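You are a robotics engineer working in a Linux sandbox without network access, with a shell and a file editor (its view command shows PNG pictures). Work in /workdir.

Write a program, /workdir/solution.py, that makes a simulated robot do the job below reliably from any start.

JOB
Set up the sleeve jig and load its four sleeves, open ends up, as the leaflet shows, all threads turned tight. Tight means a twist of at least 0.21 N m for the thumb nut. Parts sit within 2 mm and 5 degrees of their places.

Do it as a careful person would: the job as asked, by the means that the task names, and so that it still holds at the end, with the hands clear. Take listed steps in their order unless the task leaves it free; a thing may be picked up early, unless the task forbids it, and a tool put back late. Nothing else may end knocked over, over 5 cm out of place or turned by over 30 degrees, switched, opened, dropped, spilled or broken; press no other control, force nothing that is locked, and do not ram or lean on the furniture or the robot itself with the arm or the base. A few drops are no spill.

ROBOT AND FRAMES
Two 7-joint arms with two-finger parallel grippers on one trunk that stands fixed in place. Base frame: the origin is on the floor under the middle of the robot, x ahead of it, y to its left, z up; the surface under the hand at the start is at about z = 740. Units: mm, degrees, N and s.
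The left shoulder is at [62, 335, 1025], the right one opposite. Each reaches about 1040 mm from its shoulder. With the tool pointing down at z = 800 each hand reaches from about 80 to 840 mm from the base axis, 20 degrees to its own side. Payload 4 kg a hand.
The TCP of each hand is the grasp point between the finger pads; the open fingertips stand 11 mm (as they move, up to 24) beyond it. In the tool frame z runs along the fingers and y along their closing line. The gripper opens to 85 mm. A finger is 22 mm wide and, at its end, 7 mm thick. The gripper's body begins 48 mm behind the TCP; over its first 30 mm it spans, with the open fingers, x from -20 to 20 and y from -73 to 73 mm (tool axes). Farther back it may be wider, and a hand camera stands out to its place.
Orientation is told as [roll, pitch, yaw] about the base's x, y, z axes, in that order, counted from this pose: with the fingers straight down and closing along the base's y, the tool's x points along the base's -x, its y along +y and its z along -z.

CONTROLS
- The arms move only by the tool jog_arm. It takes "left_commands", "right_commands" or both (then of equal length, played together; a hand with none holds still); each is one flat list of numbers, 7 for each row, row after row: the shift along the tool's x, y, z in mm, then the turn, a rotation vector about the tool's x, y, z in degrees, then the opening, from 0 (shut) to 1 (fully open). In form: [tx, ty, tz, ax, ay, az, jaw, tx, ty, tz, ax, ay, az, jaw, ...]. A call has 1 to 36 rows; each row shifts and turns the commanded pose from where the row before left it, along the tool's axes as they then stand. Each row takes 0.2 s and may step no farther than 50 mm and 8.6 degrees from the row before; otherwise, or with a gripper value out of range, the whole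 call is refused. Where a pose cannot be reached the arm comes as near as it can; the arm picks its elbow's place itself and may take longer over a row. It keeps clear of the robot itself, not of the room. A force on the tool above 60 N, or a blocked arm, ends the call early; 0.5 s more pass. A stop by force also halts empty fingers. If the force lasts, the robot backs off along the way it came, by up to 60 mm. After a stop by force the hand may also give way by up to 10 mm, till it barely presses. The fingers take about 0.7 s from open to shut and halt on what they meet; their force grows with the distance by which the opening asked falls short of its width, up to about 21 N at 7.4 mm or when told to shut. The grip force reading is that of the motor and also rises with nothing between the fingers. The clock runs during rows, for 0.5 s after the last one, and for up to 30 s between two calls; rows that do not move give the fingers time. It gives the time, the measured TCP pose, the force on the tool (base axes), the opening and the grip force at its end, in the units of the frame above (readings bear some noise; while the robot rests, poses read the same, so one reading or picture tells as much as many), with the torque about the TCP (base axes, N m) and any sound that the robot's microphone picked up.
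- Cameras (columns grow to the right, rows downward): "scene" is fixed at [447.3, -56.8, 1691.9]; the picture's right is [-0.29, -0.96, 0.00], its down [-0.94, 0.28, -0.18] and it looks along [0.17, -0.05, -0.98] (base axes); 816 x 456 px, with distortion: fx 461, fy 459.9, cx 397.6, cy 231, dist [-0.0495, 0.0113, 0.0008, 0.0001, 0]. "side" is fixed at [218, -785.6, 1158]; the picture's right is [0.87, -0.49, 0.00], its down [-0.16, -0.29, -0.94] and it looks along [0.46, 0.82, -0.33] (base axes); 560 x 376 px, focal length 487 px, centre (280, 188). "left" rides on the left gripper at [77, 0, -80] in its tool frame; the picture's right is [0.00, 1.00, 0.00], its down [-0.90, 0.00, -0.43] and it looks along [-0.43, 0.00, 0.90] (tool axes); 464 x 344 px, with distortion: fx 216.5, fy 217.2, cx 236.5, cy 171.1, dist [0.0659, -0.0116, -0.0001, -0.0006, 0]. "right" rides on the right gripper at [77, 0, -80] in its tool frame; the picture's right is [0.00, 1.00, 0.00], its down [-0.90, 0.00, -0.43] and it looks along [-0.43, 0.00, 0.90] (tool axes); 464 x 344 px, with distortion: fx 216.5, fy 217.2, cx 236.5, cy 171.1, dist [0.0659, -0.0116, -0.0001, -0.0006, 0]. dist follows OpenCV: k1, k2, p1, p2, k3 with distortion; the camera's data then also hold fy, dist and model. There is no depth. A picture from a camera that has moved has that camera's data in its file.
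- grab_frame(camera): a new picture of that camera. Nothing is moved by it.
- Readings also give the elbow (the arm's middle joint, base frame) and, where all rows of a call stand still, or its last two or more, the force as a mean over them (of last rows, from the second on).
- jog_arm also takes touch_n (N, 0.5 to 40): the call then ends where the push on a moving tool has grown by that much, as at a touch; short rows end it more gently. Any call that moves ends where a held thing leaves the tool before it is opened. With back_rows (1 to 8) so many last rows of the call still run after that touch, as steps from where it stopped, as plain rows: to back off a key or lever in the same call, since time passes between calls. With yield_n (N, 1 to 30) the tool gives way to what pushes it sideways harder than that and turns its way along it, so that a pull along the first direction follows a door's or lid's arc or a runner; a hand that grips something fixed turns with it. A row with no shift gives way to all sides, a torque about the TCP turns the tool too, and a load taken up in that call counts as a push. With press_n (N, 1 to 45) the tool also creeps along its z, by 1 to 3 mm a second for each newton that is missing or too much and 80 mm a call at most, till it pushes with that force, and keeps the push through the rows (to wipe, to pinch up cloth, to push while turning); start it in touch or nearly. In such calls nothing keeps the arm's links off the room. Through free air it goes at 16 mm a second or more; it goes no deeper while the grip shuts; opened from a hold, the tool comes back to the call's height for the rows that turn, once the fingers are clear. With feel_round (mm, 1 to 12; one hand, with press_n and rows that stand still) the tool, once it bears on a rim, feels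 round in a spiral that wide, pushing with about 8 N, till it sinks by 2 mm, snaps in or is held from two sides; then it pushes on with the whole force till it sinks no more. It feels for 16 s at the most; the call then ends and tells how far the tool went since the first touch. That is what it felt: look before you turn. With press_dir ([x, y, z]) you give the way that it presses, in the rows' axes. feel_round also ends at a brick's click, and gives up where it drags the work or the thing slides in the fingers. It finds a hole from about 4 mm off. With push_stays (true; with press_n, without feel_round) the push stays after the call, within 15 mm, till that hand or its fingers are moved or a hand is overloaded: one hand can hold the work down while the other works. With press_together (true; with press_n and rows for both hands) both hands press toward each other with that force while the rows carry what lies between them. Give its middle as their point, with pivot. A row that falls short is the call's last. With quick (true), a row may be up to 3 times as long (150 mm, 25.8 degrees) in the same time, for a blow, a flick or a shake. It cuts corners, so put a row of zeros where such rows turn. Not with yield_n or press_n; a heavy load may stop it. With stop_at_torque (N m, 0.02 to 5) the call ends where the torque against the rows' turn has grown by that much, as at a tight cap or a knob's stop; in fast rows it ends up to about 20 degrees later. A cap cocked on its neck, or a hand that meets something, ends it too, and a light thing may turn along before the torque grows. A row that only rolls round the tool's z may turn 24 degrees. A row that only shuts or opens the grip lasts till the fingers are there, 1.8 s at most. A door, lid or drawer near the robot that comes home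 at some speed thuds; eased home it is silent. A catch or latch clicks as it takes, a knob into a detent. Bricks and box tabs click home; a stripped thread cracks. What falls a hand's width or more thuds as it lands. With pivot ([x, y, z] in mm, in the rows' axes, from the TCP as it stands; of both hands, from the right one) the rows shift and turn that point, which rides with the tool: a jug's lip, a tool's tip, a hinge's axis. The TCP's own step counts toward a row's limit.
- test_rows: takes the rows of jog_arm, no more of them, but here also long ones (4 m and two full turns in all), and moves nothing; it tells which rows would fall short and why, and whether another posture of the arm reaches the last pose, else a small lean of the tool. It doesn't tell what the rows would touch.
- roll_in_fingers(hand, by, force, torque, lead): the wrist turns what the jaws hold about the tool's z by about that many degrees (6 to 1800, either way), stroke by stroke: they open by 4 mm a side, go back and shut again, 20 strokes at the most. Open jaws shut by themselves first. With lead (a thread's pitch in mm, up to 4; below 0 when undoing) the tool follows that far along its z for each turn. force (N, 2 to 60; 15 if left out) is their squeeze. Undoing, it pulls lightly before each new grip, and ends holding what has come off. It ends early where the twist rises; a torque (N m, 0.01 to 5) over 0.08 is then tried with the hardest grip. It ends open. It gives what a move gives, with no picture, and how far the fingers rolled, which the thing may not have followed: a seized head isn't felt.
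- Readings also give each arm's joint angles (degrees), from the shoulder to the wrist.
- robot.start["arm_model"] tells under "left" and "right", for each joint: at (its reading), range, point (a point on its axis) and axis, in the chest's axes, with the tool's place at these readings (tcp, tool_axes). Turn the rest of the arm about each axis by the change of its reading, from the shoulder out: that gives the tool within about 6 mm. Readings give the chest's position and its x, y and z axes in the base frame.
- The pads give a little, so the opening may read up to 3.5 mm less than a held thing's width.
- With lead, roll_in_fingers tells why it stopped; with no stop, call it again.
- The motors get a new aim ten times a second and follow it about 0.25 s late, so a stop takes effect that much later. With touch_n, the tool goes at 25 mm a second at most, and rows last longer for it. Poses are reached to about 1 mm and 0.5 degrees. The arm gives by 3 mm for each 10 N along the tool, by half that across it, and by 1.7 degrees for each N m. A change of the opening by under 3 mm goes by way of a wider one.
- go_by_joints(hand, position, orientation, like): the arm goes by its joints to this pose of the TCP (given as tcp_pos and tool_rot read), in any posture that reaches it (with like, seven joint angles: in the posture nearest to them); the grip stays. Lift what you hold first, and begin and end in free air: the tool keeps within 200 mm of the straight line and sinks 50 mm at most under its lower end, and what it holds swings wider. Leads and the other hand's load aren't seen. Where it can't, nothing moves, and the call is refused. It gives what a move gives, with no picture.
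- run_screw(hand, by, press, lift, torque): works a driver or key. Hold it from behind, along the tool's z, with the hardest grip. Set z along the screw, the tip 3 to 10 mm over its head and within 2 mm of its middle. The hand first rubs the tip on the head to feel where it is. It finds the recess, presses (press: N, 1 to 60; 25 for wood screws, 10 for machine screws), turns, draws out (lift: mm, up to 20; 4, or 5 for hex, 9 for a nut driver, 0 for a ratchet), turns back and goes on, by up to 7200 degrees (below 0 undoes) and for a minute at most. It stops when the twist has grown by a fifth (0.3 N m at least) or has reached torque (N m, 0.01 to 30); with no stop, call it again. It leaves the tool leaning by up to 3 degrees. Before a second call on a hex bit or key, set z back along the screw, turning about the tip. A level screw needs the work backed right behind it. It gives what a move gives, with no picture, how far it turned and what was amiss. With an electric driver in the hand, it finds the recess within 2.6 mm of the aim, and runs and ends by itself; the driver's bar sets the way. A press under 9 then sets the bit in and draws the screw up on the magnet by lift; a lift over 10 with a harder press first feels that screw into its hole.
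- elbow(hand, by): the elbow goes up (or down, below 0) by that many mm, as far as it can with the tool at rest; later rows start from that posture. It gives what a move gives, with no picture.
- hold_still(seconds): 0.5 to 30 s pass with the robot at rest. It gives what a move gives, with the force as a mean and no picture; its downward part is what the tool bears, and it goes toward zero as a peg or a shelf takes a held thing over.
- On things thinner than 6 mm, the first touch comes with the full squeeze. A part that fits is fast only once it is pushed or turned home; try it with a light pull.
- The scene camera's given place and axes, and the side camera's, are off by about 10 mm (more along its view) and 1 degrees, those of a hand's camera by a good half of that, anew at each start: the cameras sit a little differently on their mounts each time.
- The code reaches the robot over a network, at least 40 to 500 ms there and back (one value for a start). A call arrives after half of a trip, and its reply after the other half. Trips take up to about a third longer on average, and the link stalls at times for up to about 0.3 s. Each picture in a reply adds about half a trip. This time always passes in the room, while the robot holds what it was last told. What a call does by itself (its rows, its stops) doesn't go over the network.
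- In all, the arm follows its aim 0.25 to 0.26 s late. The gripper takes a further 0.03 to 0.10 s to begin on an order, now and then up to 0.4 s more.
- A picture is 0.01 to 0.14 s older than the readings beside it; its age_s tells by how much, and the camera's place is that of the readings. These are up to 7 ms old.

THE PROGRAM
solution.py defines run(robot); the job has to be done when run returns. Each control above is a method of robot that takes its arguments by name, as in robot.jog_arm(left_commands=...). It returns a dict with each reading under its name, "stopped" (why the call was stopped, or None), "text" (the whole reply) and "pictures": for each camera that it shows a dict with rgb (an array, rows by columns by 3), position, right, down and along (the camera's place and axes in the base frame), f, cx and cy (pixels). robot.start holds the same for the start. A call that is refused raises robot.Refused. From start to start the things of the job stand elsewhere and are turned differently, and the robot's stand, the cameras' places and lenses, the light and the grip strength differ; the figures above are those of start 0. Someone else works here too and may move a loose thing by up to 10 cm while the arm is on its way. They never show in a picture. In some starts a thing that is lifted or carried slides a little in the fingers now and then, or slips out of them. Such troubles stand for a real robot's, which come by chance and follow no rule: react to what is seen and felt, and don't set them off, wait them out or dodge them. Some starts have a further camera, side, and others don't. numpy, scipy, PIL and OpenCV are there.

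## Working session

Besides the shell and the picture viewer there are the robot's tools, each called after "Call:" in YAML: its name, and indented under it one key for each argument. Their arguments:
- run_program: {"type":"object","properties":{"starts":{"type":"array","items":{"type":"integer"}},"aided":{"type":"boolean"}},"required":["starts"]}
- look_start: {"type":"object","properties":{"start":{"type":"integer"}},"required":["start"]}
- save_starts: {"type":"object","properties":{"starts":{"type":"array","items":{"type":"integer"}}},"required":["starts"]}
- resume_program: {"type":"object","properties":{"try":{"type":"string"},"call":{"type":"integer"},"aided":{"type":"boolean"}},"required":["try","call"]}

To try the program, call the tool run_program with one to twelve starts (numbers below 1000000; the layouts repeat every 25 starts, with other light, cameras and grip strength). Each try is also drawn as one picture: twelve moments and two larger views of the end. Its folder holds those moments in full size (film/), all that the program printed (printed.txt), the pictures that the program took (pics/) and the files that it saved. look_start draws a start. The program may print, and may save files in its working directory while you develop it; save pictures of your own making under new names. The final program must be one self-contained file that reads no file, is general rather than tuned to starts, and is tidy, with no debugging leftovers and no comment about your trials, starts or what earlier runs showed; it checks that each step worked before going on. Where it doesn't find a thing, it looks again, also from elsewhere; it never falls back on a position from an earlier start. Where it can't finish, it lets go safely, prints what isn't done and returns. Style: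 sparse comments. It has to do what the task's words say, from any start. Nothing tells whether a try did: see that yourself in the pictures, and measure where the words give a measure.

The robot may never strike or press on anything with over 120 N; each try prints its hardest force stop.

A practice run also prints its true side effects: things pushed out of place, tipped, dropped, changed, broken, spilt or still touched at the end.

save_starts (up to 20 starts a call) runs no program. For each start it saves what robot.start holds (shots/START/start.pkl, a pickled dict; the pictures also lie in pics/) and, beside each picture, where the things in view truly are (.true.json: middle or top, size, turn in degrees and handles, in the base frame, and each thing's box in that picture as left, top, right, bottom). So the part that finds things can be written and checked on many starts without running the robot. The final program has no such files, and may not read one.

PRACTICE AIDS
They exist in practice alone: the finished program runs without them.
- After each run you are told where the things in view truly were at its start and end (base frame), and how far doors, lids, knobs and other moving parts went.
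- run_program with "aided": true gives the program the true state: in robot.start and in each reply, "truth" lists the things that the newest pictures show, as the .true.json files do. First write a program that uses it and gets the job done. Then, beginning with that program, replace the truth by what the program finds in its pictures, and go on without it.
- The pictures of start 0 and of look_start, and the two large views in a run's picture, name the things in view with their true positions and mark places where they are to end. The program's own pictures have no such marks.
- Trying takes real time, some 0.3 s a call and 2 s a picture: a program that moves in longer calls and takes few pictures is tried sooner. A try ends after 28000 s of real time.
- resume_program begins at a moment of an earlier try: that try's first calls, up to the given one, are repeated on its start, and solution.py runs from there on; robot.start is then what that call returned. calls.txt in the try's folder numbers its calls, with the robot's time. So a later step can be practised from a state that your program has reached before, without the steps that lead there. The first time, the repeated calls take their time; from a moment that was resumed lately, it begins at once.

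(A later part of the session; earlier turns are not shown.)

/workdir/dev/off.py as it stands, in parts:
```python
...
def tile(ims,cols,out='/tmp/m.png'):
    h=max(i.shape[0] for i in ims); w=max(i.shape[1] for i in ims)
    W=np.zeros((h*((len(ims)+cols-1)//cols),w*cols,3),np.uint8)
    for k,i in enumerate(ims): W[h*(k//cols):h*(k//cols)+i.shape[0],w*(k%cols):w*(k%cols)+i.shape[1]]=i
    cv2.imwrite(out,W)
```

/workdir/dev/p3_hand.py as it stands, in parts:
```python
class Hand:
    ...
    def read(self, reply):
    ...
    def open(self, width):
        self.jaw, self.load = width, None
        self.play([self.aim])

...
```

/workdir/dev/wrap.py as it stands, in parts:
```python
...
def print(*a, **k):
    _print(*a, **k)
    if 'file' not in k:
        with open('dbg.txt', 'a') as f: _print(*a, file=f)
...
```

```bash
cd /workdir; ls runs | tail -30; ls runs/016_start51 runs/016_start56 | head -40; grep -n "calibrated\|hole\|seated\|not\|holder" runs/016_start56/printed.txt | head -60
```

```text
014_start27
014_start28
014_start32
014_start34
014_start36
014_start37
014_start38
014_start40
014_start42
014_start45
014_start46
014_start48
015_start27
015_start36
015_start38
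015_start40
015_start45
015_start48
016_start50
016_start51
016_start52
016_start53
016_start54
016_start55
016_start56
016_start57
016_start59
016_start60
016_start61
016_start62
runs/016_start51:
calls.log
calls.txt
film
film.png
log.pkl
pics
printed.txt
solution.py

runs/016_start56:
calls.log
calls.txt
film
film.png
log.pkl
pics
printed.txt
solution.py
1:[17 39] calibrated right [ 2.7  9.3 -6.8  0.6  0.6  0.6] [653.5 -68.4 784.8] -0.63 0.5
2:[23 63] calibrated right [ 2.7  9.3 -6.8  0.6  0.6  0.5] [653.5 -68.4 784.8] -0.6 0.5
3:[34 103] calibrated left [ 1.2 -1.4 -0.5  0.8  0.4 -0. ] [654.7 -70.2 784.7] 0.02 0.79
5:[34 103] holder [  14.2 -226.6  -18.9] 0.44 leaflet [203.8  24.2 -42. ]
6:[34 103] hole aluminium sleeve 0.35 0.0
7:[34 103] hole copper sleeve 0.53 0.62
8:[34 103] hole copper sleeve 0.39 0.64
9:[34 103] hole aluminium sleeve 0.23 0.0
10:[34 103] noticed thumb nut [453.2  85.6 747.8] 0.78
11:[34 103] noticed thumb nut [518.5 180.8 747.8] 0.75
12:[34 103] noticed blue nest [743.6 -83.9 752.8] 0.64
13:[34 103] noticed blue nest [470.5 -90.6 752.8] 0.59
14:[34 103] noticed red nest [757.3 115.6 752.8] 0.53
15:[34 103] noticed red nest [523.4 125.9 752.8] 0.47
24:[50 158] seated? blue nest 74 mm left of the middle [-0.  -0.1  1.2] 0.64 0.94 open 2.31 truth-est [ 0.3  0.3 -0.9] tilt 0 yaw -154.0
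32:[68 188] seated? red nest 30 mm left of the middle [0.  0.2 0.6] 0.66 1.0 open 1.94 truth-est [ 0.3  1.  -0.3] tilt 0 yaw -163.0
40:[85 214] seated? blue nest 30 mm right of the middle [ 0.  -0.   0.3] 0.59 1.0 open 1.94 truth-est [0.3 0.2 0. ] tilt 0 yaw 128.0
47:[94 232] noticed red nest [807.1 159.4 752.8] 0.43
54:[111 261] seated? red nest 74 mm right of the middle [0.1 0.3 1.5] 0.68 1.0 open 0.76 truth-est [ 0.2  0.9 -1.2] tilt 0 yaw 33.0
66:[135 316] seated? guide bridge [ 0.9 -0.1 -1.8] 0.22 1.0 open 1.0 truth-est [ 0.6 -1.5  2. ] tilt 0 yaw -90.0
67:[141 330] seated? guide bridge [-0.2  0.1 -2.9] 0.19 1.0 open 1.0 truth-est [ 1.6 -1.7  3.1] tilt 0 yaw -90.0
68:guide bridge: the guide bridge is not seated
97:guide bridge: the guide bridge is not as it was seen
103:guide bridge: the guide bridge is not as it was seen
115:guide bridge: the guide bridge is not as it was seen
123:guide bridge: the guide bridge is not as it was seen
150:guide bridge: the guide bridge could not be gripped where it was
157:guide bridge: the guide bridge is not as it was seen
165:guide bridge: the guide bridge is not as it was seen
176:guide bridge: the guide bridge is not as it was seen
182:guide bridge: the guide bridge is not as it was seen
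183:This step could not be finished.
```

View /workdir/start0/pics/000_scene.png

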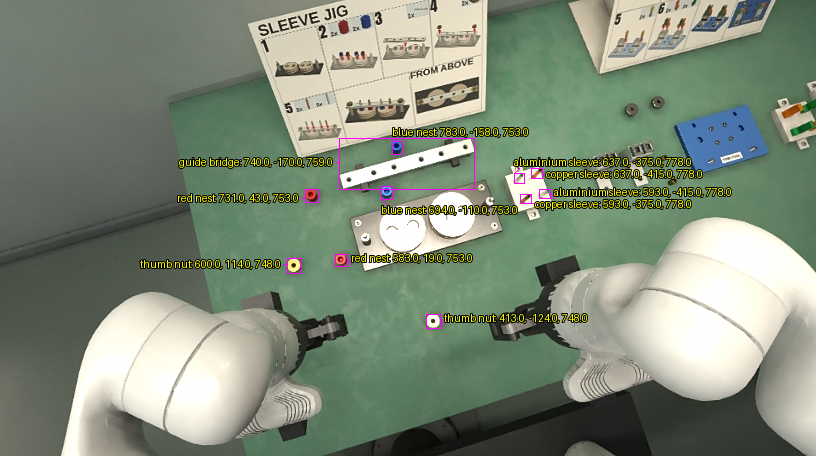

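```bash
cd /workdir; ls runs/016_start56/pics | head -70; cat /tmp/t76.py; cat /tmp/t77.py; cat dev/off.py; sed -n 1,70p runs/016_start56/calls.log | cut -c1-200
```

```text
000_left.json
000_left.png
000_right.json
000_right.png
000_scene.json
000_scene.png
000_side.json
000_side.png
004_right.json
004_right.png
006_right.json
006_right.png
009_right.json
009_right.png
011_right.json
011_right.png
014_right.json
014_right.png
016_right.json
016_right.png
019_right.json
019_right.png
021_right.json
021_right.png
024_right.json
024_right.png
026_right.json
026_right.png
029_right.json
029_right.png
032_right.json
032_right.png
036_left.json
036_left.png
038_left.json
038_left.png
041_left.json
041_left.png
043_left.json
043_left.png
046_left.json
046_left.png
053_left.json
053_left.png
055_left.json
055_left.png
062_left.json
062_left.png
065_left.json
065_left.png
074_left.json
074_left.png
076_left.json
076_left.png
083_left.json
083_left.png
085_left.json
085_left.png
093_left.json
093_left.png
095_left.json
095_left.png
102_left.json
102_left.png
105_left.json
105_left.png
113_left.json
113_left.png
115_left.json
115_left.png
exec(open('/workdir/dev/rec.py').read())
run,h=sys.argv[1],sys.argv[2]
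fr,log=frames(run,g); L=open(logfile(run)).read()
n=int(re.findall(r'\[(\d+) \d+\] calibrated '+h,L)[-1])
V=[view(run,f[0])[0] for f in fr if f[1]==h and f[0]<=n]
m=re.findall(r'calibrated %s \[.*?\] \[(.*?)\] (\S+)'%h,L)[-1]; jig=Pose(np.array(m[0].split(),float),turn(float(m[1])*Z))
p=[f[2] for f in fr if f[1]==h][0]; print({k:v for k,v in p.items() if k!='rgb'})
ims=[]
for v in V:
    im=show(v.with_fingers(),[(jig_outline,jig),(fingertip_outline,v.tool)],sc=3); u=np.clip(v.project(jig.pos).astype(int),[100,75],v.size-[100,75])
    ims.append(im[(u[1]-75)*3:(u[1]+75)*3,(u[0]-100)*3:(u[0]+100)*3])
    print(fit_jig([v],jig,21)[1])
tile(ims,3)
exec(open('/workdir/dev/rec.py').read())
import glob
for run in sorted(glob.glob('runs/01[3456]*')):
    run=run[5:]; log=pickle.load(open(f'/workdir/runs/{run}/log.pkl','rb')); row=[]
    for h in ('right','left'):
        S=[];M=[];G=[]
        for f in sorted(glob.glob(f'runs/{run}/pics/*_{h}.png'))[1:5]:
            im=cv2.imread(f)[:,:,::-1].astype(np.float32); S.append((im.min(-1)>250).mean())
            r=np.log((im[...,0]+4)/(im[...,1]+4)); mat=(r<-.17)&(r>-.8)&(im[...,1]>50)&(im[...,2]<im[...,1]); M.append(np.median(im[...,1][mat]))
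        row.append(f'{h[0]} sat {np.mean(S):.3f} mat {np.mean(M):.0f}')
    print(run[4:],*row,re.findall(r'calibrated .* (\S+)\n',open(logfile(run)).read()),end=' || ' if int(run[-1])%2 else '\n')
print()
for n in (19,21):
    v,_=view('016_start56',n); im=[f for f in view.__defaults__[0]['016_start56'][0] if f[0]==n][0][2]['rgb']
    jig=Pose([655,-70,785.]); pts,px,nm=v.trace(jig_outline,jig)
    for i in (0,30,45,60,100,135,150):
        if i<len(px): xy=px[i]+nm[i]*np.arange(-5,8)[:,None]; print(n,i,map_coordinates(im[...,0].astype(float),[xy[:,1],xy[:,0]],order=1).round())
import sys,glob,pickle,cv2,numpy as np,time
def code(*names):
    g={'__name__':'sol'}
    exec(compile(''.join(open('/workdir/dev/'+n).read() for n in names),'sol','exec'),g); return g
np.set_printoptions(precision=2,suppress=True,linewidth=200)
def frames(run,g):
    """[(call number, hand, picture, tool pose, opening)] and the log"""
    log=pickle.load(open(f'/workdir/runs/{run}/log.pkl','rb'))
    files=[f for f in sorted(glob.glob(f'/workdir/runs/{run}/pics/*.png'),key=lambda f:int(f.split('/')[-1].split('_')[0])) if not f.split('/')[-1].startswith('000_')]
    out=[]; last=log[0][2]
    for n,(name,k,rep) in enumerate(log):
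        if 'left_tcp_pos' in rep: last=rep
        if name=='grab_frame':
            h=k['camera']; pic=dict(rep['pictures'][h]); f=files[len(out)]; pic['rgb']=cv2.imread(f)[:,:,::-1].copy(); pic['file']=f
            if h not in('left','right'): out.append((n,h,pic,None,None)); continue
            rot=g['Rotation'].from_euler('xyz',last[h+'_tool_rot'],degrees=True).as_matrix()@g['TOOL_DOWN']
            s=log[0][2]; t0=g['Pose'](s[h+'_tcp_pos'],g['Rotation'].from_euler('xyz',s[h+'_tool_rot'],degrees=True).as_matrix()@g['TOOL_DOWN'])
            pic['position']=g['Pose'](last[h+'_tcp_pos'],rot)(t0.local(s['pictures'][h]['position']))
            out.append((n,h,pic,g['Pose'](last[h+'_tcp_pos'],rot),last[h+'_opening']))
    return out,log
def things(log,upto=None):
    T={}
    for name,k,rep in log[:upto]:
        t=rep.get('truth')
        if t:
            for q in (t['things'] if isinstance(t,dict) else t): T[q['name'],tuple(q['centre'])]=q
    return list(T.values())
def show(v,items=(),sc=2,mask=False):
    im=cv2.resize(np.clip(v.raw[:,:,::-1],0,255).astype(np.uint8),None,fx=sc,fy=sc,interpolation=cv2.INTER_CUBIC)
    if mask:
        cs,_=cv2.findContours(cv2.resize(v.free.astype(np.uint8),im.shape[1::-1],interpolation=0),cv2.RETR_LIST,cv2.CHAIN_APPROX_NONE); cv2.drawContours(im,cs,-1,(0,255,255),1)
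    for o,p in items:
        for u in v.trace(o,p)[1]: cv2.circle(im,(int(round((u[0]+.5)*sc-.5)),int(round((u[1]+.5)*sc-.5))),1 if sc>2 else 0,(255,0,255),-1)
    return im
def colours(v):
    im=np.zeros(v.raw.shape,np.uint8)
    for k,c in dict(bench=(0,90,0),grey=(200,200,200),brass=(0,255,255),copper=(0,120,255),red=(0,0,255),blue=(255,0,0)).items(): im[v.colours[k]]=c
    return im
def tile(ims,cols,out='/tmp/m.png'):
    h=max(i.shape[0] for i in ims); w=max(i.shape[1] for i in ims)
    W=np.zeros((h*((len(ims)+cols-1)//cols),w*cols,3),np.uint8)
    for k,i in enumerate(ims): W[h*(k//cols):h*(k//cols)+i.shape[0],w*(k%cols):w*(k%cols)+i.shape[1]]=i
    cv2.imwrite(out,W)
1 3.9 l jog_  [329.1 430.2 1000.5] [-0.1 -0.1 89.8] F [-0.3 -0.8 1.4] Tz 0.03 o 85.4 j7 110.6 
2 7.8 r jog_  [559.7 -60.0 1020.3] [-0.1 -0.2 -90.0] F [0.1 0.1 0.2] Tz 0.02 o 85.2 j7 52.4 
3 r grab_frame 
4 12.3 r jog_  [559.0 -279.4 1019.5] [0.1 0.0 -90.0] F [0.6 -0.8 -0.6] Tz 0.0 o 85.2 j7 74.8 
5 r grab_frame 
6 17.8 r jog_  [519.3 117.8 1019.9] [0.1 0.0 -90.0] F [0.0 -0.6 0.1] Tz 0.01 o 85.2 j7 40.3 
7 r grab_frame 
8 21.9 r jog_  [576.1 67.0 999.7] [0.1 0.1 -90.0] F [-0.5 0.1 -0.6] Tz -0.03 o 85.2 j7 47.1 
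9 r grab_frame 
10 26.2 r jog_  [628.4 -72.3 907.6] [-3.5 9.1 -175.8] F [0.3 0.6 0.0] Tz 0.0 o 85.2 j7 -22.8 
11 r grab_frame 
12 31.0 r jog_  [601.3 -85.8 898.8] [22.6 8.1 -83.7] F [-0.2 0.1 0.0] Tz 0.0 o 85.2 j7 45.4 
13 r grab_frame 
14 36.0 r jog_  [646.9 -64.7 909.6] [-0.1 0.1 4.6] F [0.4 0.4 0.4] Tz -0.02 o 85.2 j7 142.8 
15 r grab_frame 
16 38.8 r jog_  [601.6 -86.8 900.4] [8.7 -22.6 3.1] F [0.6 -0.5 0.5] Tz -0.01 o 85.2 j7 117.2 
17 r grab_frame 
18 52.1 r jog_  [607.8 -81.7 902.1] [10.3 17.3 -123.7] F [-0.4 -1.0 -0.3] Tz 0.0 o 85.2 j7 15.0 
19 r grab_frame 
20 56.5 r jog_  [604.2 -83.9 900.7] [19.2 -10.7 -37.4] F [0.2 0.1 -0.1] Tz 0.0 o 85.2 j7 86.2 
21 r grab_frame 
22 63.4 r jog_  [618.2 -79.2 904.8] [-13.0 7.4 143.9] F [-0.3 0.7 0.7] Tz -0.05 o 85.2 j7 -57.0 
23 r grab_frame 
24 82.2 r jog_  [661.7 -294.7 906.5] [0.0 0.3 -90.2] F [-0.7 0.1 -0.7] Tz 0.0 o 85.2 j7 74.0 
25 r grab_frame 
26 85.9 r jog_  [327.8 -430.3 998.9] [0.2 0.1 -90.2] F [0.4 0.5 -0.5] Tz 0.06 o 85.2 j7 110.1 
27 89.5 l jog_  [637.3 153.3 997.0] [0.1 -0.1 89.9] F [0.6 0.2 -0.6] Tz -0.02 o 85.4 j7 65.8 
28 l grab_frame 
29 94.0 l jog_  [619.3 -45.9 905.2] [7.3 18.5 167.4] F [0.0 -0.5 0.7] Tz 0.0 o 85.4 j7 -20.7 
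30 l grab_frame 
31 98.6 l jog_  [605.4 -35.5 895.4] [-26.5 9.3 73.9] F [-0.4 -0.2 -0.1] Tz -0.02 o 85.4 j7 46.7 
32 l grab_frame 
33 103.0 l jog_  [617.8 -44.2 902.6] [-8.7 -18.0 -7.6] F [0.0 0.0 0.6] Tz -0.03 o 85.4 j7 126.2 
34 l grab_frame 
35 135.7 l jog_  [472.1 -91.2 843.4] [-0.3 -0.2 -15.2] F [0.1 0.2 -0.4] Tz -0.01 o 40.1 j7 124.8 
36 l grab_frame 
37 137.4 l jog_  [468.6 -91.5 807.9] [0.1 -0.2 -15.2] F [-0.4 -1.0 -0.5] Tz 0.02 o 40.1 j7 123.0 
38 140.2 l jog_ {'touch_n': 5} [468.9 -92.8 776.0] [0.1 -0.1 -15.2] F [-0.2 0.3 -0.3] Tz 0.02 o 40.1 j7 122.0 
39 141.5 l jog_  [468.9 -92.9 777.0] [0.1 -0.1 -14.7] F [0.2 0.1 1.2] Tz 0.0 o 21.9 j7 121.6 
40 143.8 l jog_  [469.3 -92.3 816.4] [0.1 -0.2 -14.7] F [0.5 -0.8 -0.3] Tz -0.01 o 21.9 j7 122.4 
41 147.5 l jog_  [654.4 5.2 855.8] [0.1 0.0 0.1] F [0.2 0.0 -0.8] Tz 0.01 o 21.9 j7 137.4 
42 l grab_frame 
43 149.2 l jog_  [655.0 6.3 835.8] [0.1 0.0 0.1] F [-0.1 -0.4 -0.8] Tz -0.01 o 21.9 j7 136.9 
44 l grab_frame 
45 151.2 l jog_  [655.5 3.3 824.3] [-0.4 0.5 0.1] F [0.3 0.2 0.2] Tz 0.02 o 21.9 j7 137.2 
46 152.3 l jog_  [655.1 4.0 825.1] [0.2 0.5 0.0] F [-0.5 -0.2 -0.4] Tz 0.0 o 21.9 j7 137.1 
47 154.8 l jog_ {'touch_n': 5} [655.6 3.9 810.1] [0.1 0.5 0.1] F [-0.3 -0.1 1.3] Tz -0.02 o 21.9 j7 136.8 {'stopped': 'stopped in row 9 (left hand): the force on the tool changed by as much as was ask
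48 155.9 l jog_  [655.4 3.0 810.1] [0.2 0.5 0.1] F [-0.4 -0.5 0.3] Tz 0.0 o 31.0 j7 136.8 
49 158.1 l jog_  [655.5 3.9 864.5] [0.0 0.3 0.1] F [-0.3 0.3 0.5] Tz -0.01 o 31.0 j7 138.3 
50 l grab_frame 
51 163.1 l jog_  [510.3 125.3 843.5] [-0.3 -9.9 0.2] F [0.2 0.0 -0.5] Tz -0.02 o 40.0 j7 115.6 
52 l grab_frame 
53 164.9 l jog_  [515.9 124.7 808.4] [0.2 -10.0 -0.3] F [-0.5 -0.1 0.0] Tz 0.02 o 40.0 j7 112.6 
54 167.6 l jog_ {'touch_n': 5} [520.3 126.4 778.7] [0.2 -10.0 -0.3] F [0.6 -0.7 -0.1] Tz 0.01 o 40.0 j7 110.2 
55 168.8 l jog_  [521.9 127.2 779.1] [-0.3 -10.0 0.3] F [-0.7 -1.2 -0.4] Tz -0.01 o 40.0 j7 110.2 
56 169.9 l jog_  [522.0 125.8 779.1] [0.2 -10.1 0.2] F [-0.4 -0.7 -0.3] Tz -0.01 o 40.0 j7 109.9 
57 171.0 l jog_  [522.2 125.2 779.7] [0.2 -10.1 0.2] F [-0.7 -0.9 0.4] Tz 0.0 o 21.9 j7 110.0 
58 173.3 l jog_  [521.8 125.3 817.7] [0.2 -10.1 0.2] F [-0.1 -0.2 -0.7] Tz 0.02 o 21.9 j7 113.9 
59 176.8 l jog_  [652.0 -38.8 860.3] [0.2 -10.4 -15.1] F [0.0 0.4 0.1] Tz -0.03 o 21.9 j7 141.6 
60 l grab_frame 
61 178.5 l jog_  [652.6 -40.0 839.6] [0.1 -10.0 -15.0] F [0.0 -0.7 -0.6] Tz 0.01 o 21.9 j7 141.3 
62 l grab_frame 
63 180.5 l jog_  [652.1 -39.8 827.4] [-0.1 -10.2 -15.0] F [0.2 0.2 -0.3] Tz -0.01 o 21.9 j7 140.6 
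64 181.6 l jog_  [653.1 -39.0 826.7] [-0.1 -10.2 -15.1] F [-0.5 0.4 -0.6] Tz 0.0 o 21.9 j7 140.7 
65 184.3 l jog_ {'touch_n': 5} [653.5 -38.5 812.6] [-0.1 -10.2 -15.0] F [-0.3 -0.9 1.4] Tz 0.02 o 21.9 j7 140.2 {'stopped': 'stopped in row 10 (left hand): the force on the tool changed by as much as 
66 185.4 l jog_  [653.4 -38.5 812.4] [-0.1 -10.2 -15.0] F [-0.5 -0.4 0.1] Tz -0.01 o 31.1 j7 140.2 
67 187.6 l jog_  [648.9 -38.9 868.1] [-0.1 -10.2 -15.0] F [0.0 0.2 0.3] Tz 0.02 o 31.1 j7 141.9 
68 l grab_frame 
69 191.5 l jog_  [716.2 -82.6 840.0] [0.0 -20.0 0.2] F [0.0 0.4 0.6] Tz 0.03 o 40.2 j7 127.3 
70 l grab_frame 
```

```bash
cd /workdir; python3 /tmp/t76.py 016_start56 right | tail -12; cp /tmp/m.png /tmp/m1.png; python3 - <<'E'
exec(open('/workdir/dev/rec.py').read())
ims=[cv2.imread(f'/workdir/runs/016_start56/pics/{n}.png') for n in ('004_right','011_right','016_right','032_right','036_left','041_left')]
tile(ims,3)
E
```

```text
{'position': array([ 560.08,   18.24, 1099.16]), 'right': array([ 1., -0., -0.]), 'down': array([ 0.  , -0.9 ,  0.43]), 'along': array([-0.  , -0.43, -0.9 ]), 'f': 216.5, 'cx': 236.5, 'cy': 171.1, 'fy': 217.2, 'dist': array([ 0.07, -0.01, -0.  , -0.  ,  0.  ]), 'model': 'radial', 'age_s': 0.03, 'file': '/workdir/runs/016_start56/pics/004_right.png'}
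0.4417808219178082
0.6296296296296297
0.6587677725118484
0.593103448275862
0.3698630136986301
0.4315068493150685
0.4931506849315068
0.5034246575342466
0.4417808219178082
0.4657534246575342
0.2945205479452055
```

View /tmp/m.png

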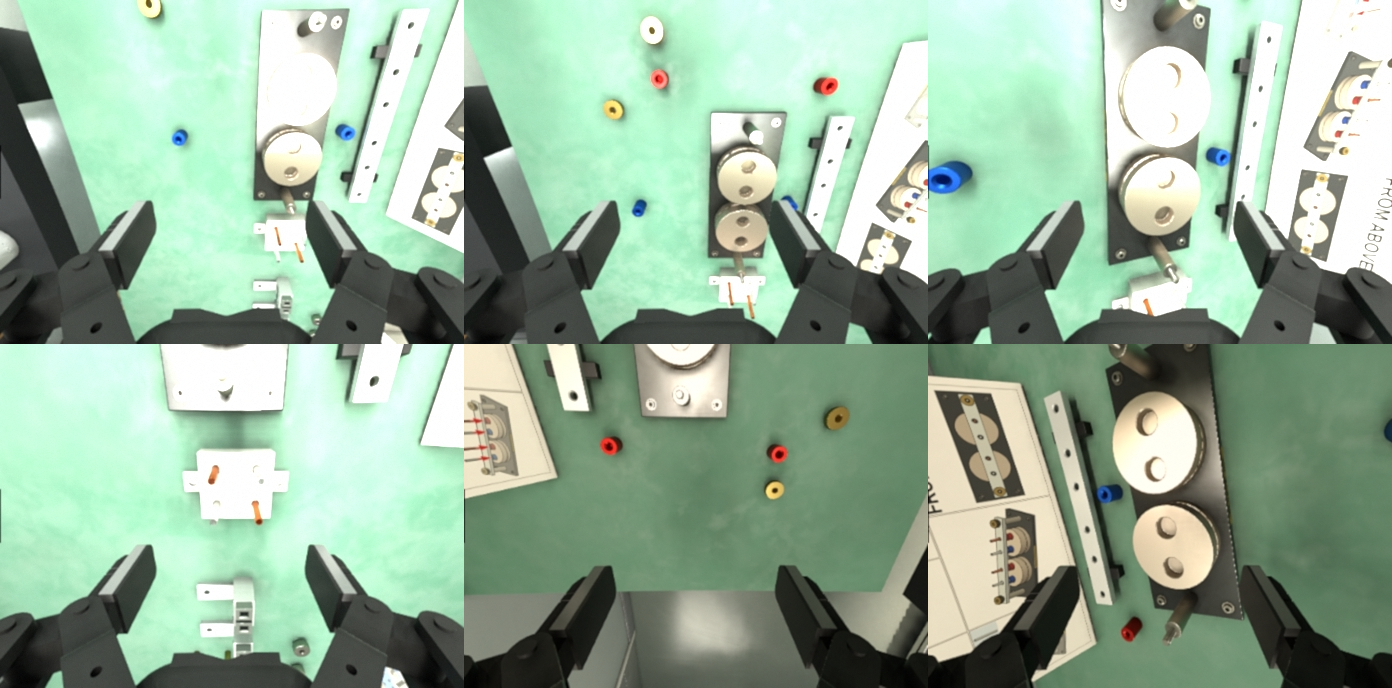

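View /tmp/m1.png

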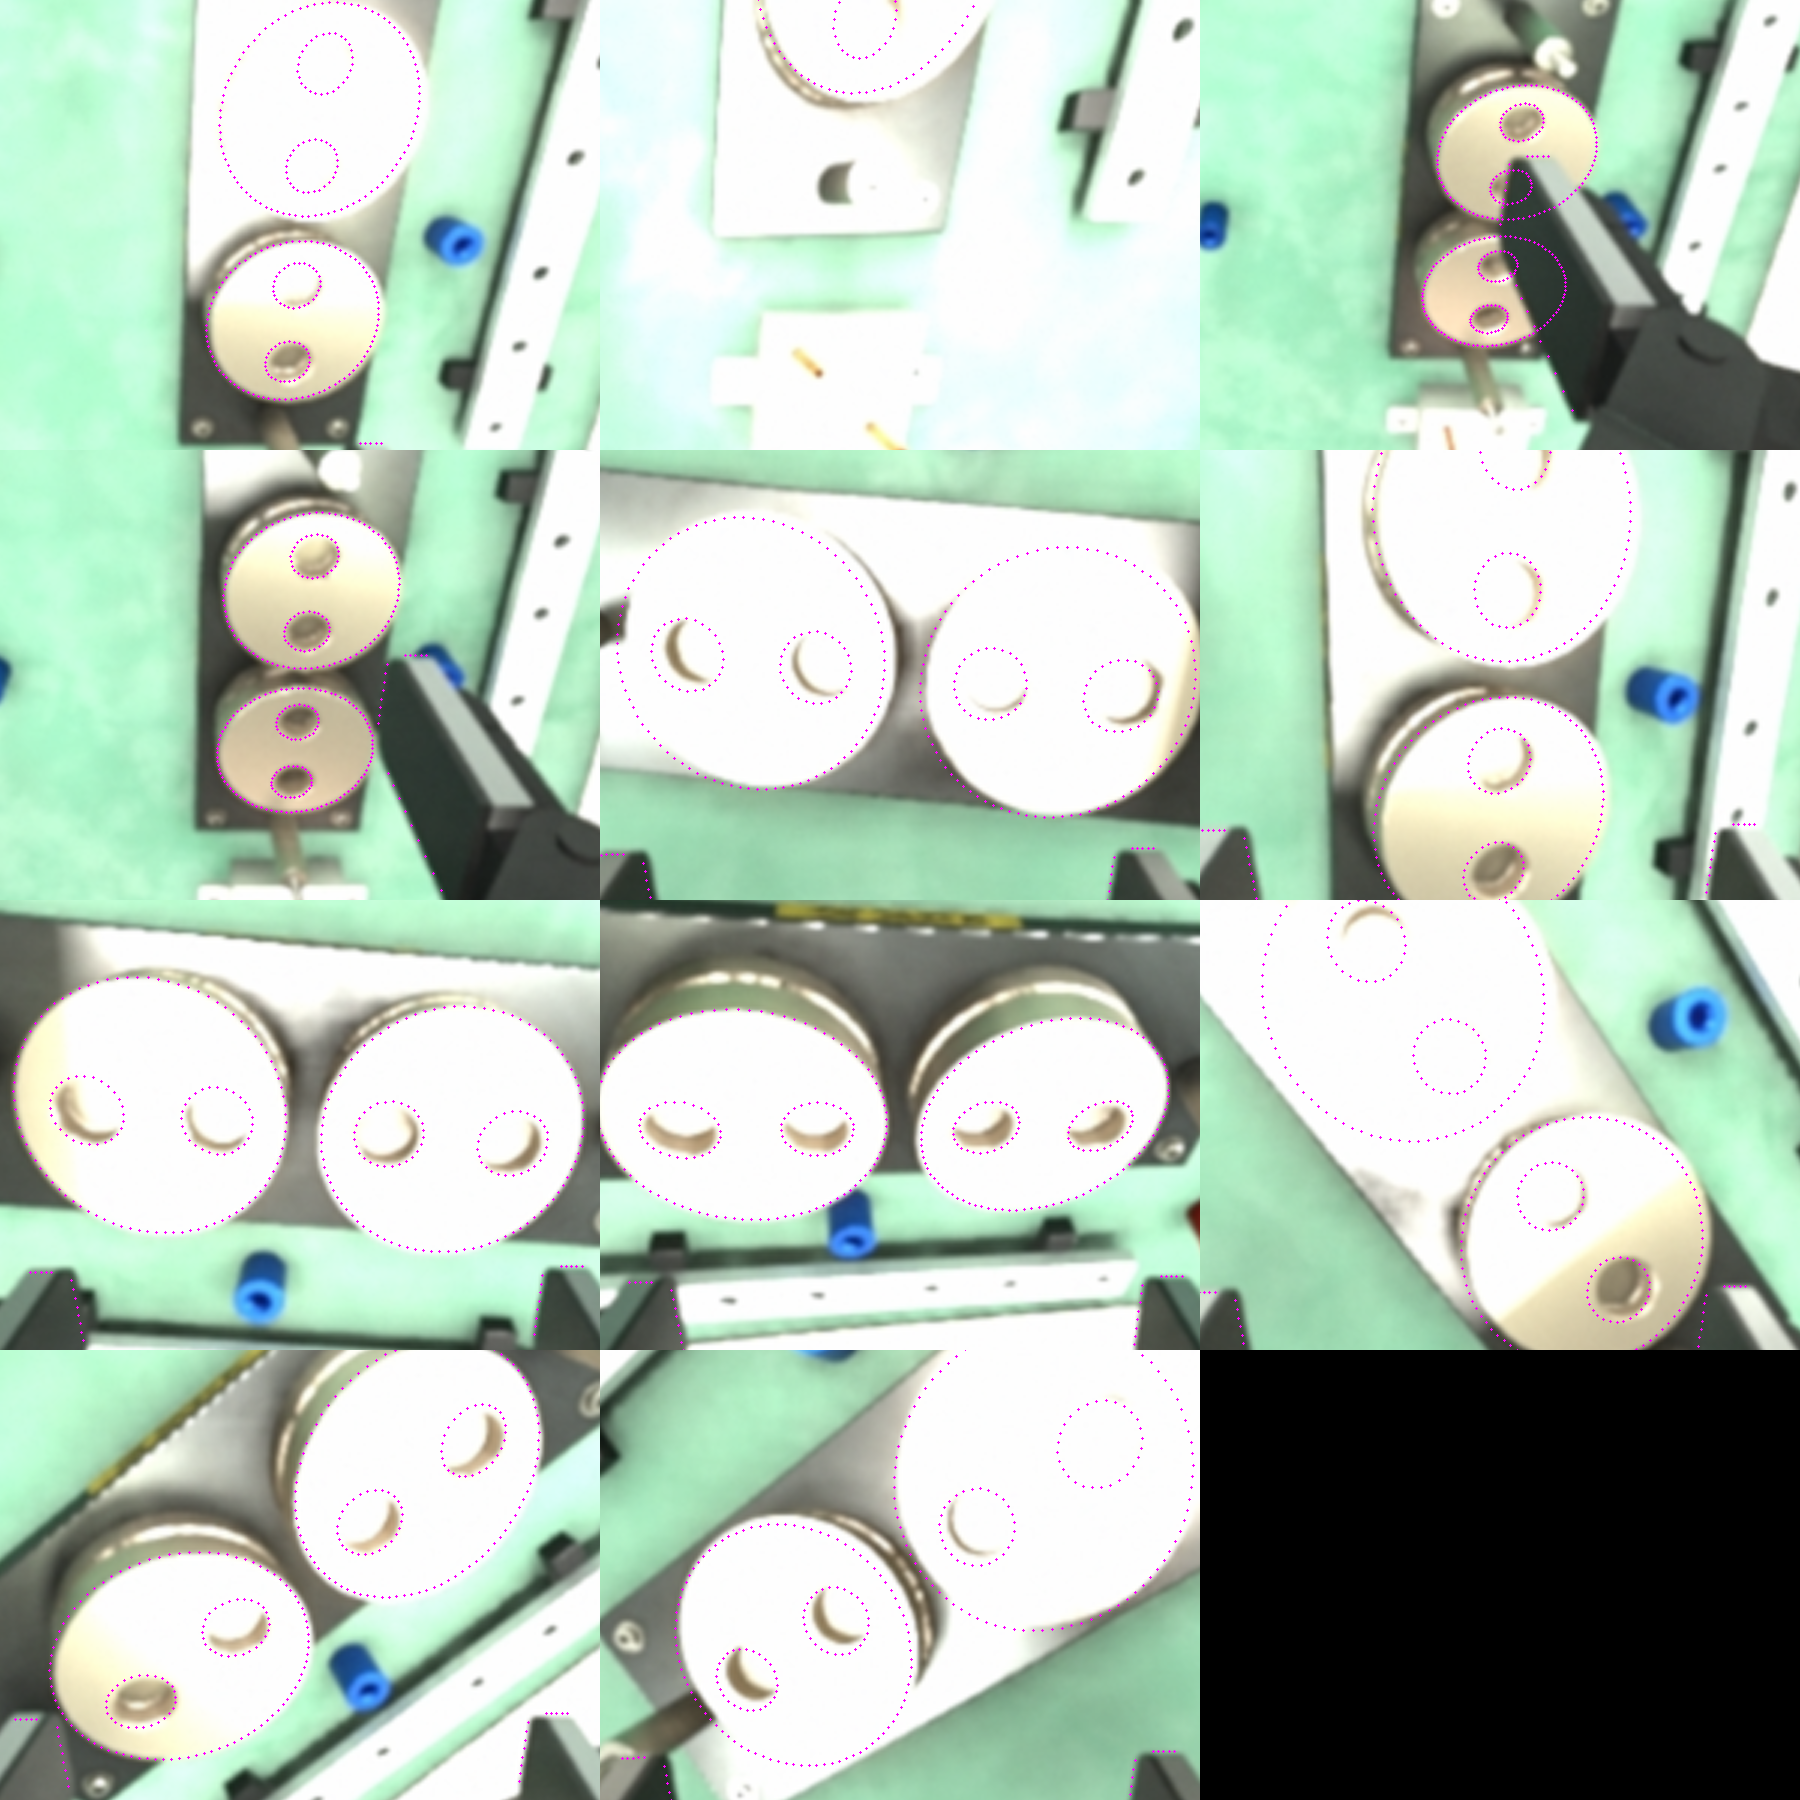

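```bash
cd /workdir; python3 /tmp/t77.py 2>&1 | head -30; cat /tmp/t78.py; cat /tmp/t70.py; cat /tmp/t71.py
```

```text
start31 r sat 0.000 mat 129 l sat 0.011 mat 138 ['0.62', '0.64', '0.82'] || start43 r sat 0.001 mat 134 l sat 0.001 mat 113 ['0.61', '0.63', '0.76'] || start44 r sat 0.005 mat 126 l sat 0.004 mat 129 ['0.8', '0.89']
start49 r sat 0.000 mat 112 l sat 0.055 mat 161 ['0.84', '0.78'] || start27 r sat 0.000 mat 100 l sat 0.002 mat 99 ['0.59', '0.61', '0.86'] || start28 r sat 0.015 mat 134 l sat 0.000 mat 120 ['0.76', '0.76']
start32 r sat 0.003 mat 134 l sat 0.000 mat 128 ['0.62', '0.65', '0.87']
start34 r sat 0.009 mat 120 l sat 0.010 mat 120 ['0.69', '0.86']
start36 r sat 0.000 mat 119 l sat 0.000 mat 121 ['0.73', '0.87']
start37 r sat 0.000 mat 106 l sat 0.000 mat 99 ['0.64', '0.68'] || start38 r sat 0.004 mat 118 l sat 0.001 mat 114 ['0.69', '0.77']
start40 r sat 0.000 mat 136 l sat 0.002 mat 123 ['0.77', '0.82']
start42 r sat 0.009 mat 137 l sat 0.007 mat 126 ['0.81', '0.82']
start45 r sat 0.006 mat 129 l sat 0.000 mat 117 ['0.62', '0.65', '0.68'] || start46 r sat 0.000 mat 102 l sat 0.006 mat 122 ['0.77', '0.84']
start48 r sat 0.020 mat 147 l sat 0.056 mat 156 ['0.65', '0.86']
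start27 r sat 0.000 mat 100 l sat 0.002 mat 99 ['0.6', '0.62', '0.82'] || start36 r sat 0.000 mat 119 l sat 0.000 mat 121 ['0.72', '0.86']
start38 r sat 0.004 mat 118 l sat 0.005 mat 119 ['0.68', '0.79']
start40 r sat 0.000 mat 136 l sat 0.002 mat 123 ['0.78', '0.8']
start45 r sat 0.006 mat 129 l sat 0.000 mat 117 ['0.61', '0.63', '0.7'] || start48 r sat 0.037 mat 155 l sat 0.055 mat 156 ['0.64', '0.86']
start50 r sat 0.000 mat 108 l sat 0.004 mat 119 ['0.81', '0.85']
start51 r sat 0.008 mat 119 l sat 0.024 mat 138 ['0.79', '0.82'] || start52 r sat 0.027 mat 140 l sat 0.012 mat 130 ['0.75', '0.86']
start53 r sat 0.003 mat 114 l sat 0.002 mat 118 ['0.85', '0.87'] || start54 r sat 0.013 mat 120 l sat 0.000 mat 118 ['0.72', '0.85']
start55 r sat 0.008 mat 119 l sat 0.001 mat 105 ['0.62', '0.59', '0.58'] || start56 r sat 0.099 mat 251 l sat 0.000 mat 129 ['0.5', '0.5', '0.79']
start57 r sat 0.007 mat 114 l sat 0.013 mat 128 ['0.85', '0.82'] || start59 r sat 0.005 mat 119 l sat 0.000 mat 107 ['0.81', '0.82'] || start60 r sat 0.000 mat 106 l sat 0.000 mat 110 ['0.84', '0.85']
start61 r sat 0.013 mat 115 l sat 0.020 mat 132 ['0.86', '0.7'] || start62 r sat 0.037 mat 148 l sat 0.005 mat 141 ['0.7', '0.84']

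19 0 [177. 177. 175. 184. 217. 244. 252. 255. 255. 254. 255. 255. 255.]
19 30 [177. 177. 201. 195. 187. 249. 255. 255. 254. 255. 254. 255. 254.]
19 45 [ 80.  83.  83.  79.  88. 143. 217. 250. 255. 254. 253. 253. 253.]
19 60 [ 60.  63.  60.  57.  58. 103. 170. 200. 203. 203. 202. 202. 203.]
19 100 [153. 156. 158. 194. 243. 255. 255. 254. 254. 254. 254. 255. 254.]
19 135 [255. 255. 255. 255. 255. 254. 255. 255. 255. 255. 254. 254. 254.]
19 150 [254. 255. 255. 255. 255. 255. 254. 254. 255. 255. 255. 254. 255.]
21 0 [181. 189. 196. 201. 211. 227. 247. 253. 255. 254. 255. 254. 255.]
21 30 [161. 175. 195. 248. 255. 255. 255. 255. 255. 254. 254. 254. 253.]
import glob,cv2,numpy as np,pickle
R=[]
for d in glob.glob('shots/*'):
    for h in ('right','left'):
        f=f'{d}/pics/000_{h}.png'; im=cv2.imread(f)
        if im is None: continue
        im=im[:,:,::-1].astype(np.float32); r=np.log((im[...,0]+4)/(im[...,1]+4)); mat=(r<-.17)&(r>-.8)&(im[...,1]>30)&(im[...,2]<im[...,1])
        R.append((np.median(im[...,1][mat]) if mat.sum()>300 else -1,d[6:],h,round((im.min(-1)>250).mean(),3),mat.mean().round(2),f))
R.sort(); print(len(R),np.percentile([r[0] for r in R],[0,5,25,50,75,90,95,100]))
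for r in R[:4]+R[-10:]: print(*r[:5])
ims=[cv2.imread(r[5]) for r in R[:2]+R[-6:]]+[cv2.imread(f'runs/016_start56/pics/000_{h}.png') for h in ('right','left')]+[cv2.imread(f) for f in sorted(glob.glob('runs/016_start56/pics/*right.png'))[20:50:15]]
cv2.imwrite('/tmp/m.png',np.vstack([np.hstack(ims[i:i+4]) for i in (0,4,8)]))
for f in sorted(glob.glob('runs/016_start56/pics/*right.png'))[::4]:
    im=cv2.imread(f)[:,:,::-1].astype(np.float32); r=np.log((im[...,0]+4)/(im[...,1]+4)); mat=(r<-.17)&(r>-.8)&(im[...,1]>30)&(im[...,2]<im[...,1]); print(np.median(im[...,1][mat]),end=' ')
exec(open('/workdir/dev/rec.py').read())
g["FW"]=float(sys.argv[2]); C=pickle.load(open("/tmp/cal.pkl","rb")); part=int(sys.argv[1]); out={}
for run in sorted({k[0] for k in C})[part::2]:
    jig=None
    for h in ('right','left'):
        c=C[run,h]; V=[View(pic,np.zeros(6),Pose(*tool),o) for pic,tool,o in c['frames']]
        if h=='right': jig=spot_jig(V[0],785) or Pose(c['jig'])
        m,j,a=calibrate(V,jig,h=='left')
        if h=='right': jig=j
        true=np.r_[np.round((c['jig'][:2]-[5,30])/50)*50+[5,30],785]
        r=[]
        for v in V:
            pts,e,nm,_=matches(v.with_fingers(),fingertip_outline,v.tool,2); r.append(((v.project(v.tool(pts))-e)*nm).sum(1))
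        print(run,h[0],'dm',m-c['mount'],'jig old',c['jig']-true,c['yaw'],'new',j.pos-true,round(bearing(j.rot[:,0]),2),round(a,2),'fing',round(np.median(np.abs(np.concatenate(r))),2),flush=True)
        out[run,h]=(m,j.pos,j.rot)
pickle.dump(out,open(f'/tmp/newcal{part}.pkl','wb'))
import re,numpy as np
np.set_printoptions(precision=2,suppress=True)
for h in 'lr':
    R=[]
    for l in open('/tmp/a1.txt').readlines()+open('/tmp/a2.txt').readlines():
        if l.split()[1]==h:
            a=re.findall(r'\[(.*?)\]',l); t=l.split()
            R.append(np.r_[np.array(a[1].split(),float),float(re.search(r'\] (\S+) new',l)[1]),np.array(a[2].split(),float),float(t[-4]),float(t[-3]),float(t[-1])])
    R=np.array(R); print(h,'old rms',np.sqrt((R[:,:4]**2).mean(0)),'new',np.sqrt((R[:,4:8]**2).mean(0)),'max yaw',np.abs(R[:,7]).max(),'agree min',R[:,8].min(),'fing',R[:,9].mean().round(2),R[:,9].max())
```

Call:
save_starts:
  starts: [1060,1061,1062,1063,1064,1065,1066,1067,1068,1069,1070,1071,1072,1073,1074,1075,1076,1077,1078,1079]

```text
shots/1060: start.pkl, pics/000_scene.true.json, pics/000_right.true.json, pics/000_left.true.json, pics/000_side.true.json
shots/1061: start.pkl, pics/000_scene.true.json, pics/000_right.true.json, pics/000_left.true.json, pics/000_side.true.json
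shots/1062: start.pkl, pics/000_scene.true.json, pics/000_right.true.json, pics/000_left.true.json, pics/000_side.true.json
shots/1063: start.pkl, pics/000_scene.true.json, pics/000_right.true.json, pics/000_left.true.json, pics/000_side.true.json
shots/1064: start.pkl, pics/000_scene.true.json, pics/000_right.true.json, pics/000_left.true.json, pics/000_side.true.json
shots/1065: start.pkl, pics/000_scene.true.json, pics/000_right.true.json, pics/000_left.true.json, pics/000_side.true.json
shots/1066: start.pkl, pics/000_scene.true.json, pics/000_right.true.json, pics/000_left.true.json, pics/000_side.true.json
shots/1067: start.pkl, pics/000_scene.true.json, pics/000_right.true.json, pics/000_left.true.json, pics/000_side.true.json
shots/1068: start.pkl, pics/000_scene.true.json, pics/000_right.true.json, pics/000_left.true.json, pics/000_side.true.json
shots/1069: start.pkl, pics/000_scene.true.json, pics/000_right.true.json, pics/000_left.true.json, pics/000_side.true.json
shots/1070: start.pkl, pics/000_scene.true.json, pics/000_right.true.json, pics/000_left.true.json, pics/000_side.true.json
shots/1071: start.pkl, pics/000_scene.true.json, pics/000_right.true.json, pics/000_left.true.json, pics/000_side.true.json
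shots/1072: start.pkl, pics/000_scene.true.json, pics/000_right.true.json, pics/000_left.true.json, pics/000_side.true.json
shots/1073: start.pkl, pics/000_scene.true.json, pics/000_right.true.json, pics/000_left.true.json, pics/000_side.true.json
shots/1074: start.pkl, pics/000_scene.true.json, pics/000_right.true.json, pics/000_left.true.json, pics/000_side.true.json
shots/1075: start.pkl, pics/000_scene.true.json, pics/000_right.true.json, pics/000_left.true.json, pics/000_side.true.json
shots/1076: start.pkl, pics/000_scene.true.json, pics/000_right.true.json, pics/000_left.true.json, pics/000_side.true.json
shots/1077: start.pkl, pics/000_scene.true.json, pics/000_right.true.json, pics/000_left.true.json, pics/000_side.true.json
shots/1078: start.pkl, pics/000_scene.true.json, pics/000_right.true.json, pics/000_left.true.json, pics/000_side.true.json
shots/1079: start.pkl, pics/000_scene.true.json, pics/000_right.true.json, pics/000_left.true.json, pics/000_side.true.json
```

Call:
save_starts:
  starts: [1080,1081,1082,1083,1084,1085,1086,1087,1088,1089,1090,1091,1092,1093,1094,1095,1096,1097,1098,1099]

```text
shots/1080: start.pkl, pics/000_scene.true.json, pics/000_right.true.json, pics/000_left.true.json, pics/000_side.true.json
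shots/1081: start.pkl, pics/000_scene.true.json, pics/000_right.true.json, pics/000_left.true.json, pics/000_side.true.json
shots/1082: start.pkl, pics/000_scene.true.json, pics/000_right.true.json, pics/000_left.true.json, pics/000_side.true.json
shots/1083: start.pkl, pics/000_scene.true.json, pics/000_right.true.json, pics/000_left.true.json, pics/000_side.true.json
shots/1084: start.pkl, pics/000_scene.true.json, pics/000_right.true.json, pics/000_left.true.json, pics/000_side.true.json
shots/1085: start.pkl, pics/000_scene.true.json, pics/000_right.true.json, pics/000_left.true.json, pics/000_side.true.json
shots/1086: start.pkl, pics/000_scene.true.json, pics/000_right.true.json, pics/000_left.true.json, pics/000_side.true.json
shots/1087: start.pkl, pics/000_scene.true.json, pics/000_right.true.json, pics/000_left.true.json, pics/000_side.true.json
shots/1088: start.pkl, pics/000_scene.true.json, pics/000_right.true.json, pics/000_left.true.json, pics/000_side.true.json
shots/1089: start.pkl, pics/000_scene.true.json, pics/000_right.true.json, pics/000_left.true.json, pics/000_side.true.json
shots/1090: start.pkl, pics/000_scene.true.json, pics/000_right.true.json, pics/000_left.true.json, pics/000_side.true.json
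shots/1091: start.pkl, pics/000_scene.true.json, pics/000_right.true.json, pics/000_left.true.json, pics/000_side.true.json
shots/1092: start.pkl, pics/000_scene.true.json, pics/000_right.true.json, pics/000_left.true.json, pics/000_side.true.json
shots/1093: start.pkl, pics/000_scene.true.json, pics/000_right.true.json, pics/000_left.true.json, pics/000_side.true.json
shots/1094: start.pkl, pics/000_scene.true.json, pics/000_right.true.json, pics/000_left.true.json, pics/000_side.true.json
shots/1095: start.pkl, pics/000_scene.true.json, pics/000_right.true.json, pics/000_left.true.json, pics/000_side.true.json
shots/1096: start.pkl, pics/000_scene.true.json, pics/000_right.true.json, pics/000_left.true.json, pics/000_side.true.json
shots/1097: start.pkl, pics/000_scene.true.json, pics/000_right.true.json, pics/000_left.true.json, pics/000_side.true.json
shots/1098: start.pkl, pics/000_scene.true.json, pics/000_right.true.json, pics/000_left.true.json, pics/000_side.true.json
shots/1099: start.pkl, pics/000_scene.true.json, pics/000_right.true.json, pics/000_left.true.json, pics/000_side.true.json
```

Call:
save_starts:
  starts: [1100,1101,1102,1103,1104,1105,1106,1107,1108,1109,1110,1111,1112,1113,1114,1115,1116,1117,1118,1119]

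```text
shots/1100: start.pkl, pics/000_scene.true.json, pics/000_right.true.json, pics/000_left.true.json, pics/000_side.true.json
shots/1101: start.pkl, pics/000_scene.true.json, pics/000_right.true.json, pics/000_left.true.json, pics/000_side.true.json
shots/1102: start.pkl, pics/000_scene.true.json, pics/000_right.true.json, pics/000_left.true.json, pics/000_side.true.json
shots/1103: start.pkl, pics/000_scene.true.json, pics/000_right.true.json, pics/000_left.true.json, pics/000_side.true.json
shots/1104: start.pkl, pics/000_scene.true.json, pics/000_right.true.json, pics/000_left.true.json, pics/000_side.true.json
shots/1105: start.pkl, pics/000_scene.true.json, pics/000_right.true.json, pics/000_left.true.json, pics/000_side.true.json
shots/1106: start.pkl, pics/000_scene.true.json, pics/000_right.true.json, pics/000_left.true.json, pics/000_side.true.json
shots/1107: start.pkl, pics/000_scene.true.json, pics/000_right.true.json, pics/000_left.true.json, pics/000_side.true.json
shots/1108: start.pkl, pics/000_scene.true.json, pics/000_right.true.json, pics/000_left.true.json, pics/000_side.true.json
shots/1109: start.pkl, pics/000_scene.true.json, pics/000_right.true.json, pics/000_left.true.json, pics/000_side.true.json
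shots/1110: start.pkl, pics/000_scene.true.json, pics/000_right.true.json, pics/000_left.true.json, pics/000_side.true.json
shots/1111: start.pkl, pics/000_scene.true.json, pics/000_right.true.json, pics/000_left.true.json, pics/000_side.true.json
shots/1112: start.pkl, pics/000_scene.true.json, pics/000_right.true.json, pics/000_left.true.json, pics/000_side.true.json
shots/1113: start.pkl, pics/000_scene.true.json, pics/000_right.true.json, pics/000_left.true.json, pics/000_side.true.json
shots/1114: start.pkl, pics/000_scene.true.json, pics/000_right.true.json, pics/000_left.true.json, pics/000_side.true.json
shots/1115: start.pkl, pics/000_scene.true.json, pics/000_right.true.json, pics/000_left.true.json, pics/000_side.true.json
shots/1116: start.pkl, pics/000_scene.true.json, pics/000_right.true.json, pics/000_left.true.json, pics/000_side.true.json
shots/1117: start.pkl, pics/000_scene.true.json, pics/000_right.true.json, pics/000_left.true.json, pics/000_side.true.json
shots/1118: start.pkl, pics/000_scene.true.json, pics/000_right.true.json, pics/000_left.true.json, pics/000_side.true.json
shots/1119: start.pkl, pics/000_scene.true.json, pics/000_right.true.json, pics/000_left.true.json, pics/000_side.true.json
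```

```bash
cd /workdir; python3 /tmp/t78.py
```

```text
290 [ 81.   108.   120.   129.   140.   152.1  159.55 196.  ]
81.0 1053 right 0.0 0.65
94.0 1001 left 0.0 0.45
96.0 22 left 0.0 0.54
98.0 1069 right 0.0 0.56
162.0 1084 left 0.001 0.47
163.0 1023 right 0.02 0.6
163.0 1052 right 0.014 0.59
165.0 1051 left 0.008 0.47
167.0 1010 left 0.02 0.44
168.0 1005 right 0.036 0.67
178.0 1119 right 0.027 0.6
180.0 1019 right 0.033 0.7
185.0 1032 left 0.031 0.43
196.0 1041 right 0.045 0.68
254.0 246.0 245.0 252.0 249.0 254.0 243.0 248.0 254.0 247.0 238.0 232.0 221.0 
```

```bash
cd /workdir; python3 - <<'E'
exec(open('/workdir/dev/rec.py').read())
for run in ('016_start56','016_start51','015_start48','016_start62'):
  for h in ('right','left'):
    row=[]
    for f in sorted(glob.glob(f'runs/{run}/pics/*_{h}.png'))[:8]:
        smooth=cv2.GaussianBlur(cv2.imread(f)[:,:,::-1].astype(np.float32),(0,0),0.9)+4
        red, blue = np.log(smooth[..., 0] / smooth[..., 1]), np.log(smooth[..., 2] / smooth[..., 1])
        mat = (red < -0.17) & (red > -0.8) & (blue < 0.08) & (smooth[..., 1] > 50)
        row.append(f'{np.median(smooth[...,1][mat]):.0f}({mat.mean():.2f})')
    print(run,h,*row)
tile([cv2.imread(f'runs/016_start56/pics/000_{h}.png') for h in ('right','left','side')]+[cv2.imread(f'shots/{s}/pics/000_right.png') for s in (1041,1019,1053)],3)
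E
```

```text
016_start56 right 258(0.60) 258(0.46) 258(0.26) 255(0.43) 250(0.52) 232(0.58) 245(0.37) 258(0.30)
016_start56 left 139(0.53) 146(0.56) 121(0.59) 137(0.47) 128(0.45) 128(0.77) 123(0.54) 131(0.53)
016_start51 right 139(0.64) 133(0.64) 120(0.67) 119(0.62) 118(0.46) 128(0.52) 136(0.44) 139(0.73)
016_start51 left 151(0.42) 146(0.59) 131(0.60) 132(0.48) 159(0.46) 149(0.79) 148(0.58) 149(0.56)
015_start48 right 162(0.67) 155(0.54) 170(0.65) 140(0.61) 170(0.45) 160(0.52) 152(0.40) 173(0.74)
015_start48 left 151(0.40) 168(0.58) 145(0.60) 170(0.47) 158(0.46) 149(0.68) 162(0.59) 158(0.57)
016_start62 right 158(0.68) 177(0.59) 151(0.68) 137(0.63) 140(0.48) 178(0.54) 169(0.44) 160(0.70)
016_start62 left 163(0.47) 156(0.61) 134(0.61) 150(0.46) 139(0.48) 137(0.72) 147(0.59) 153(0.57)
```

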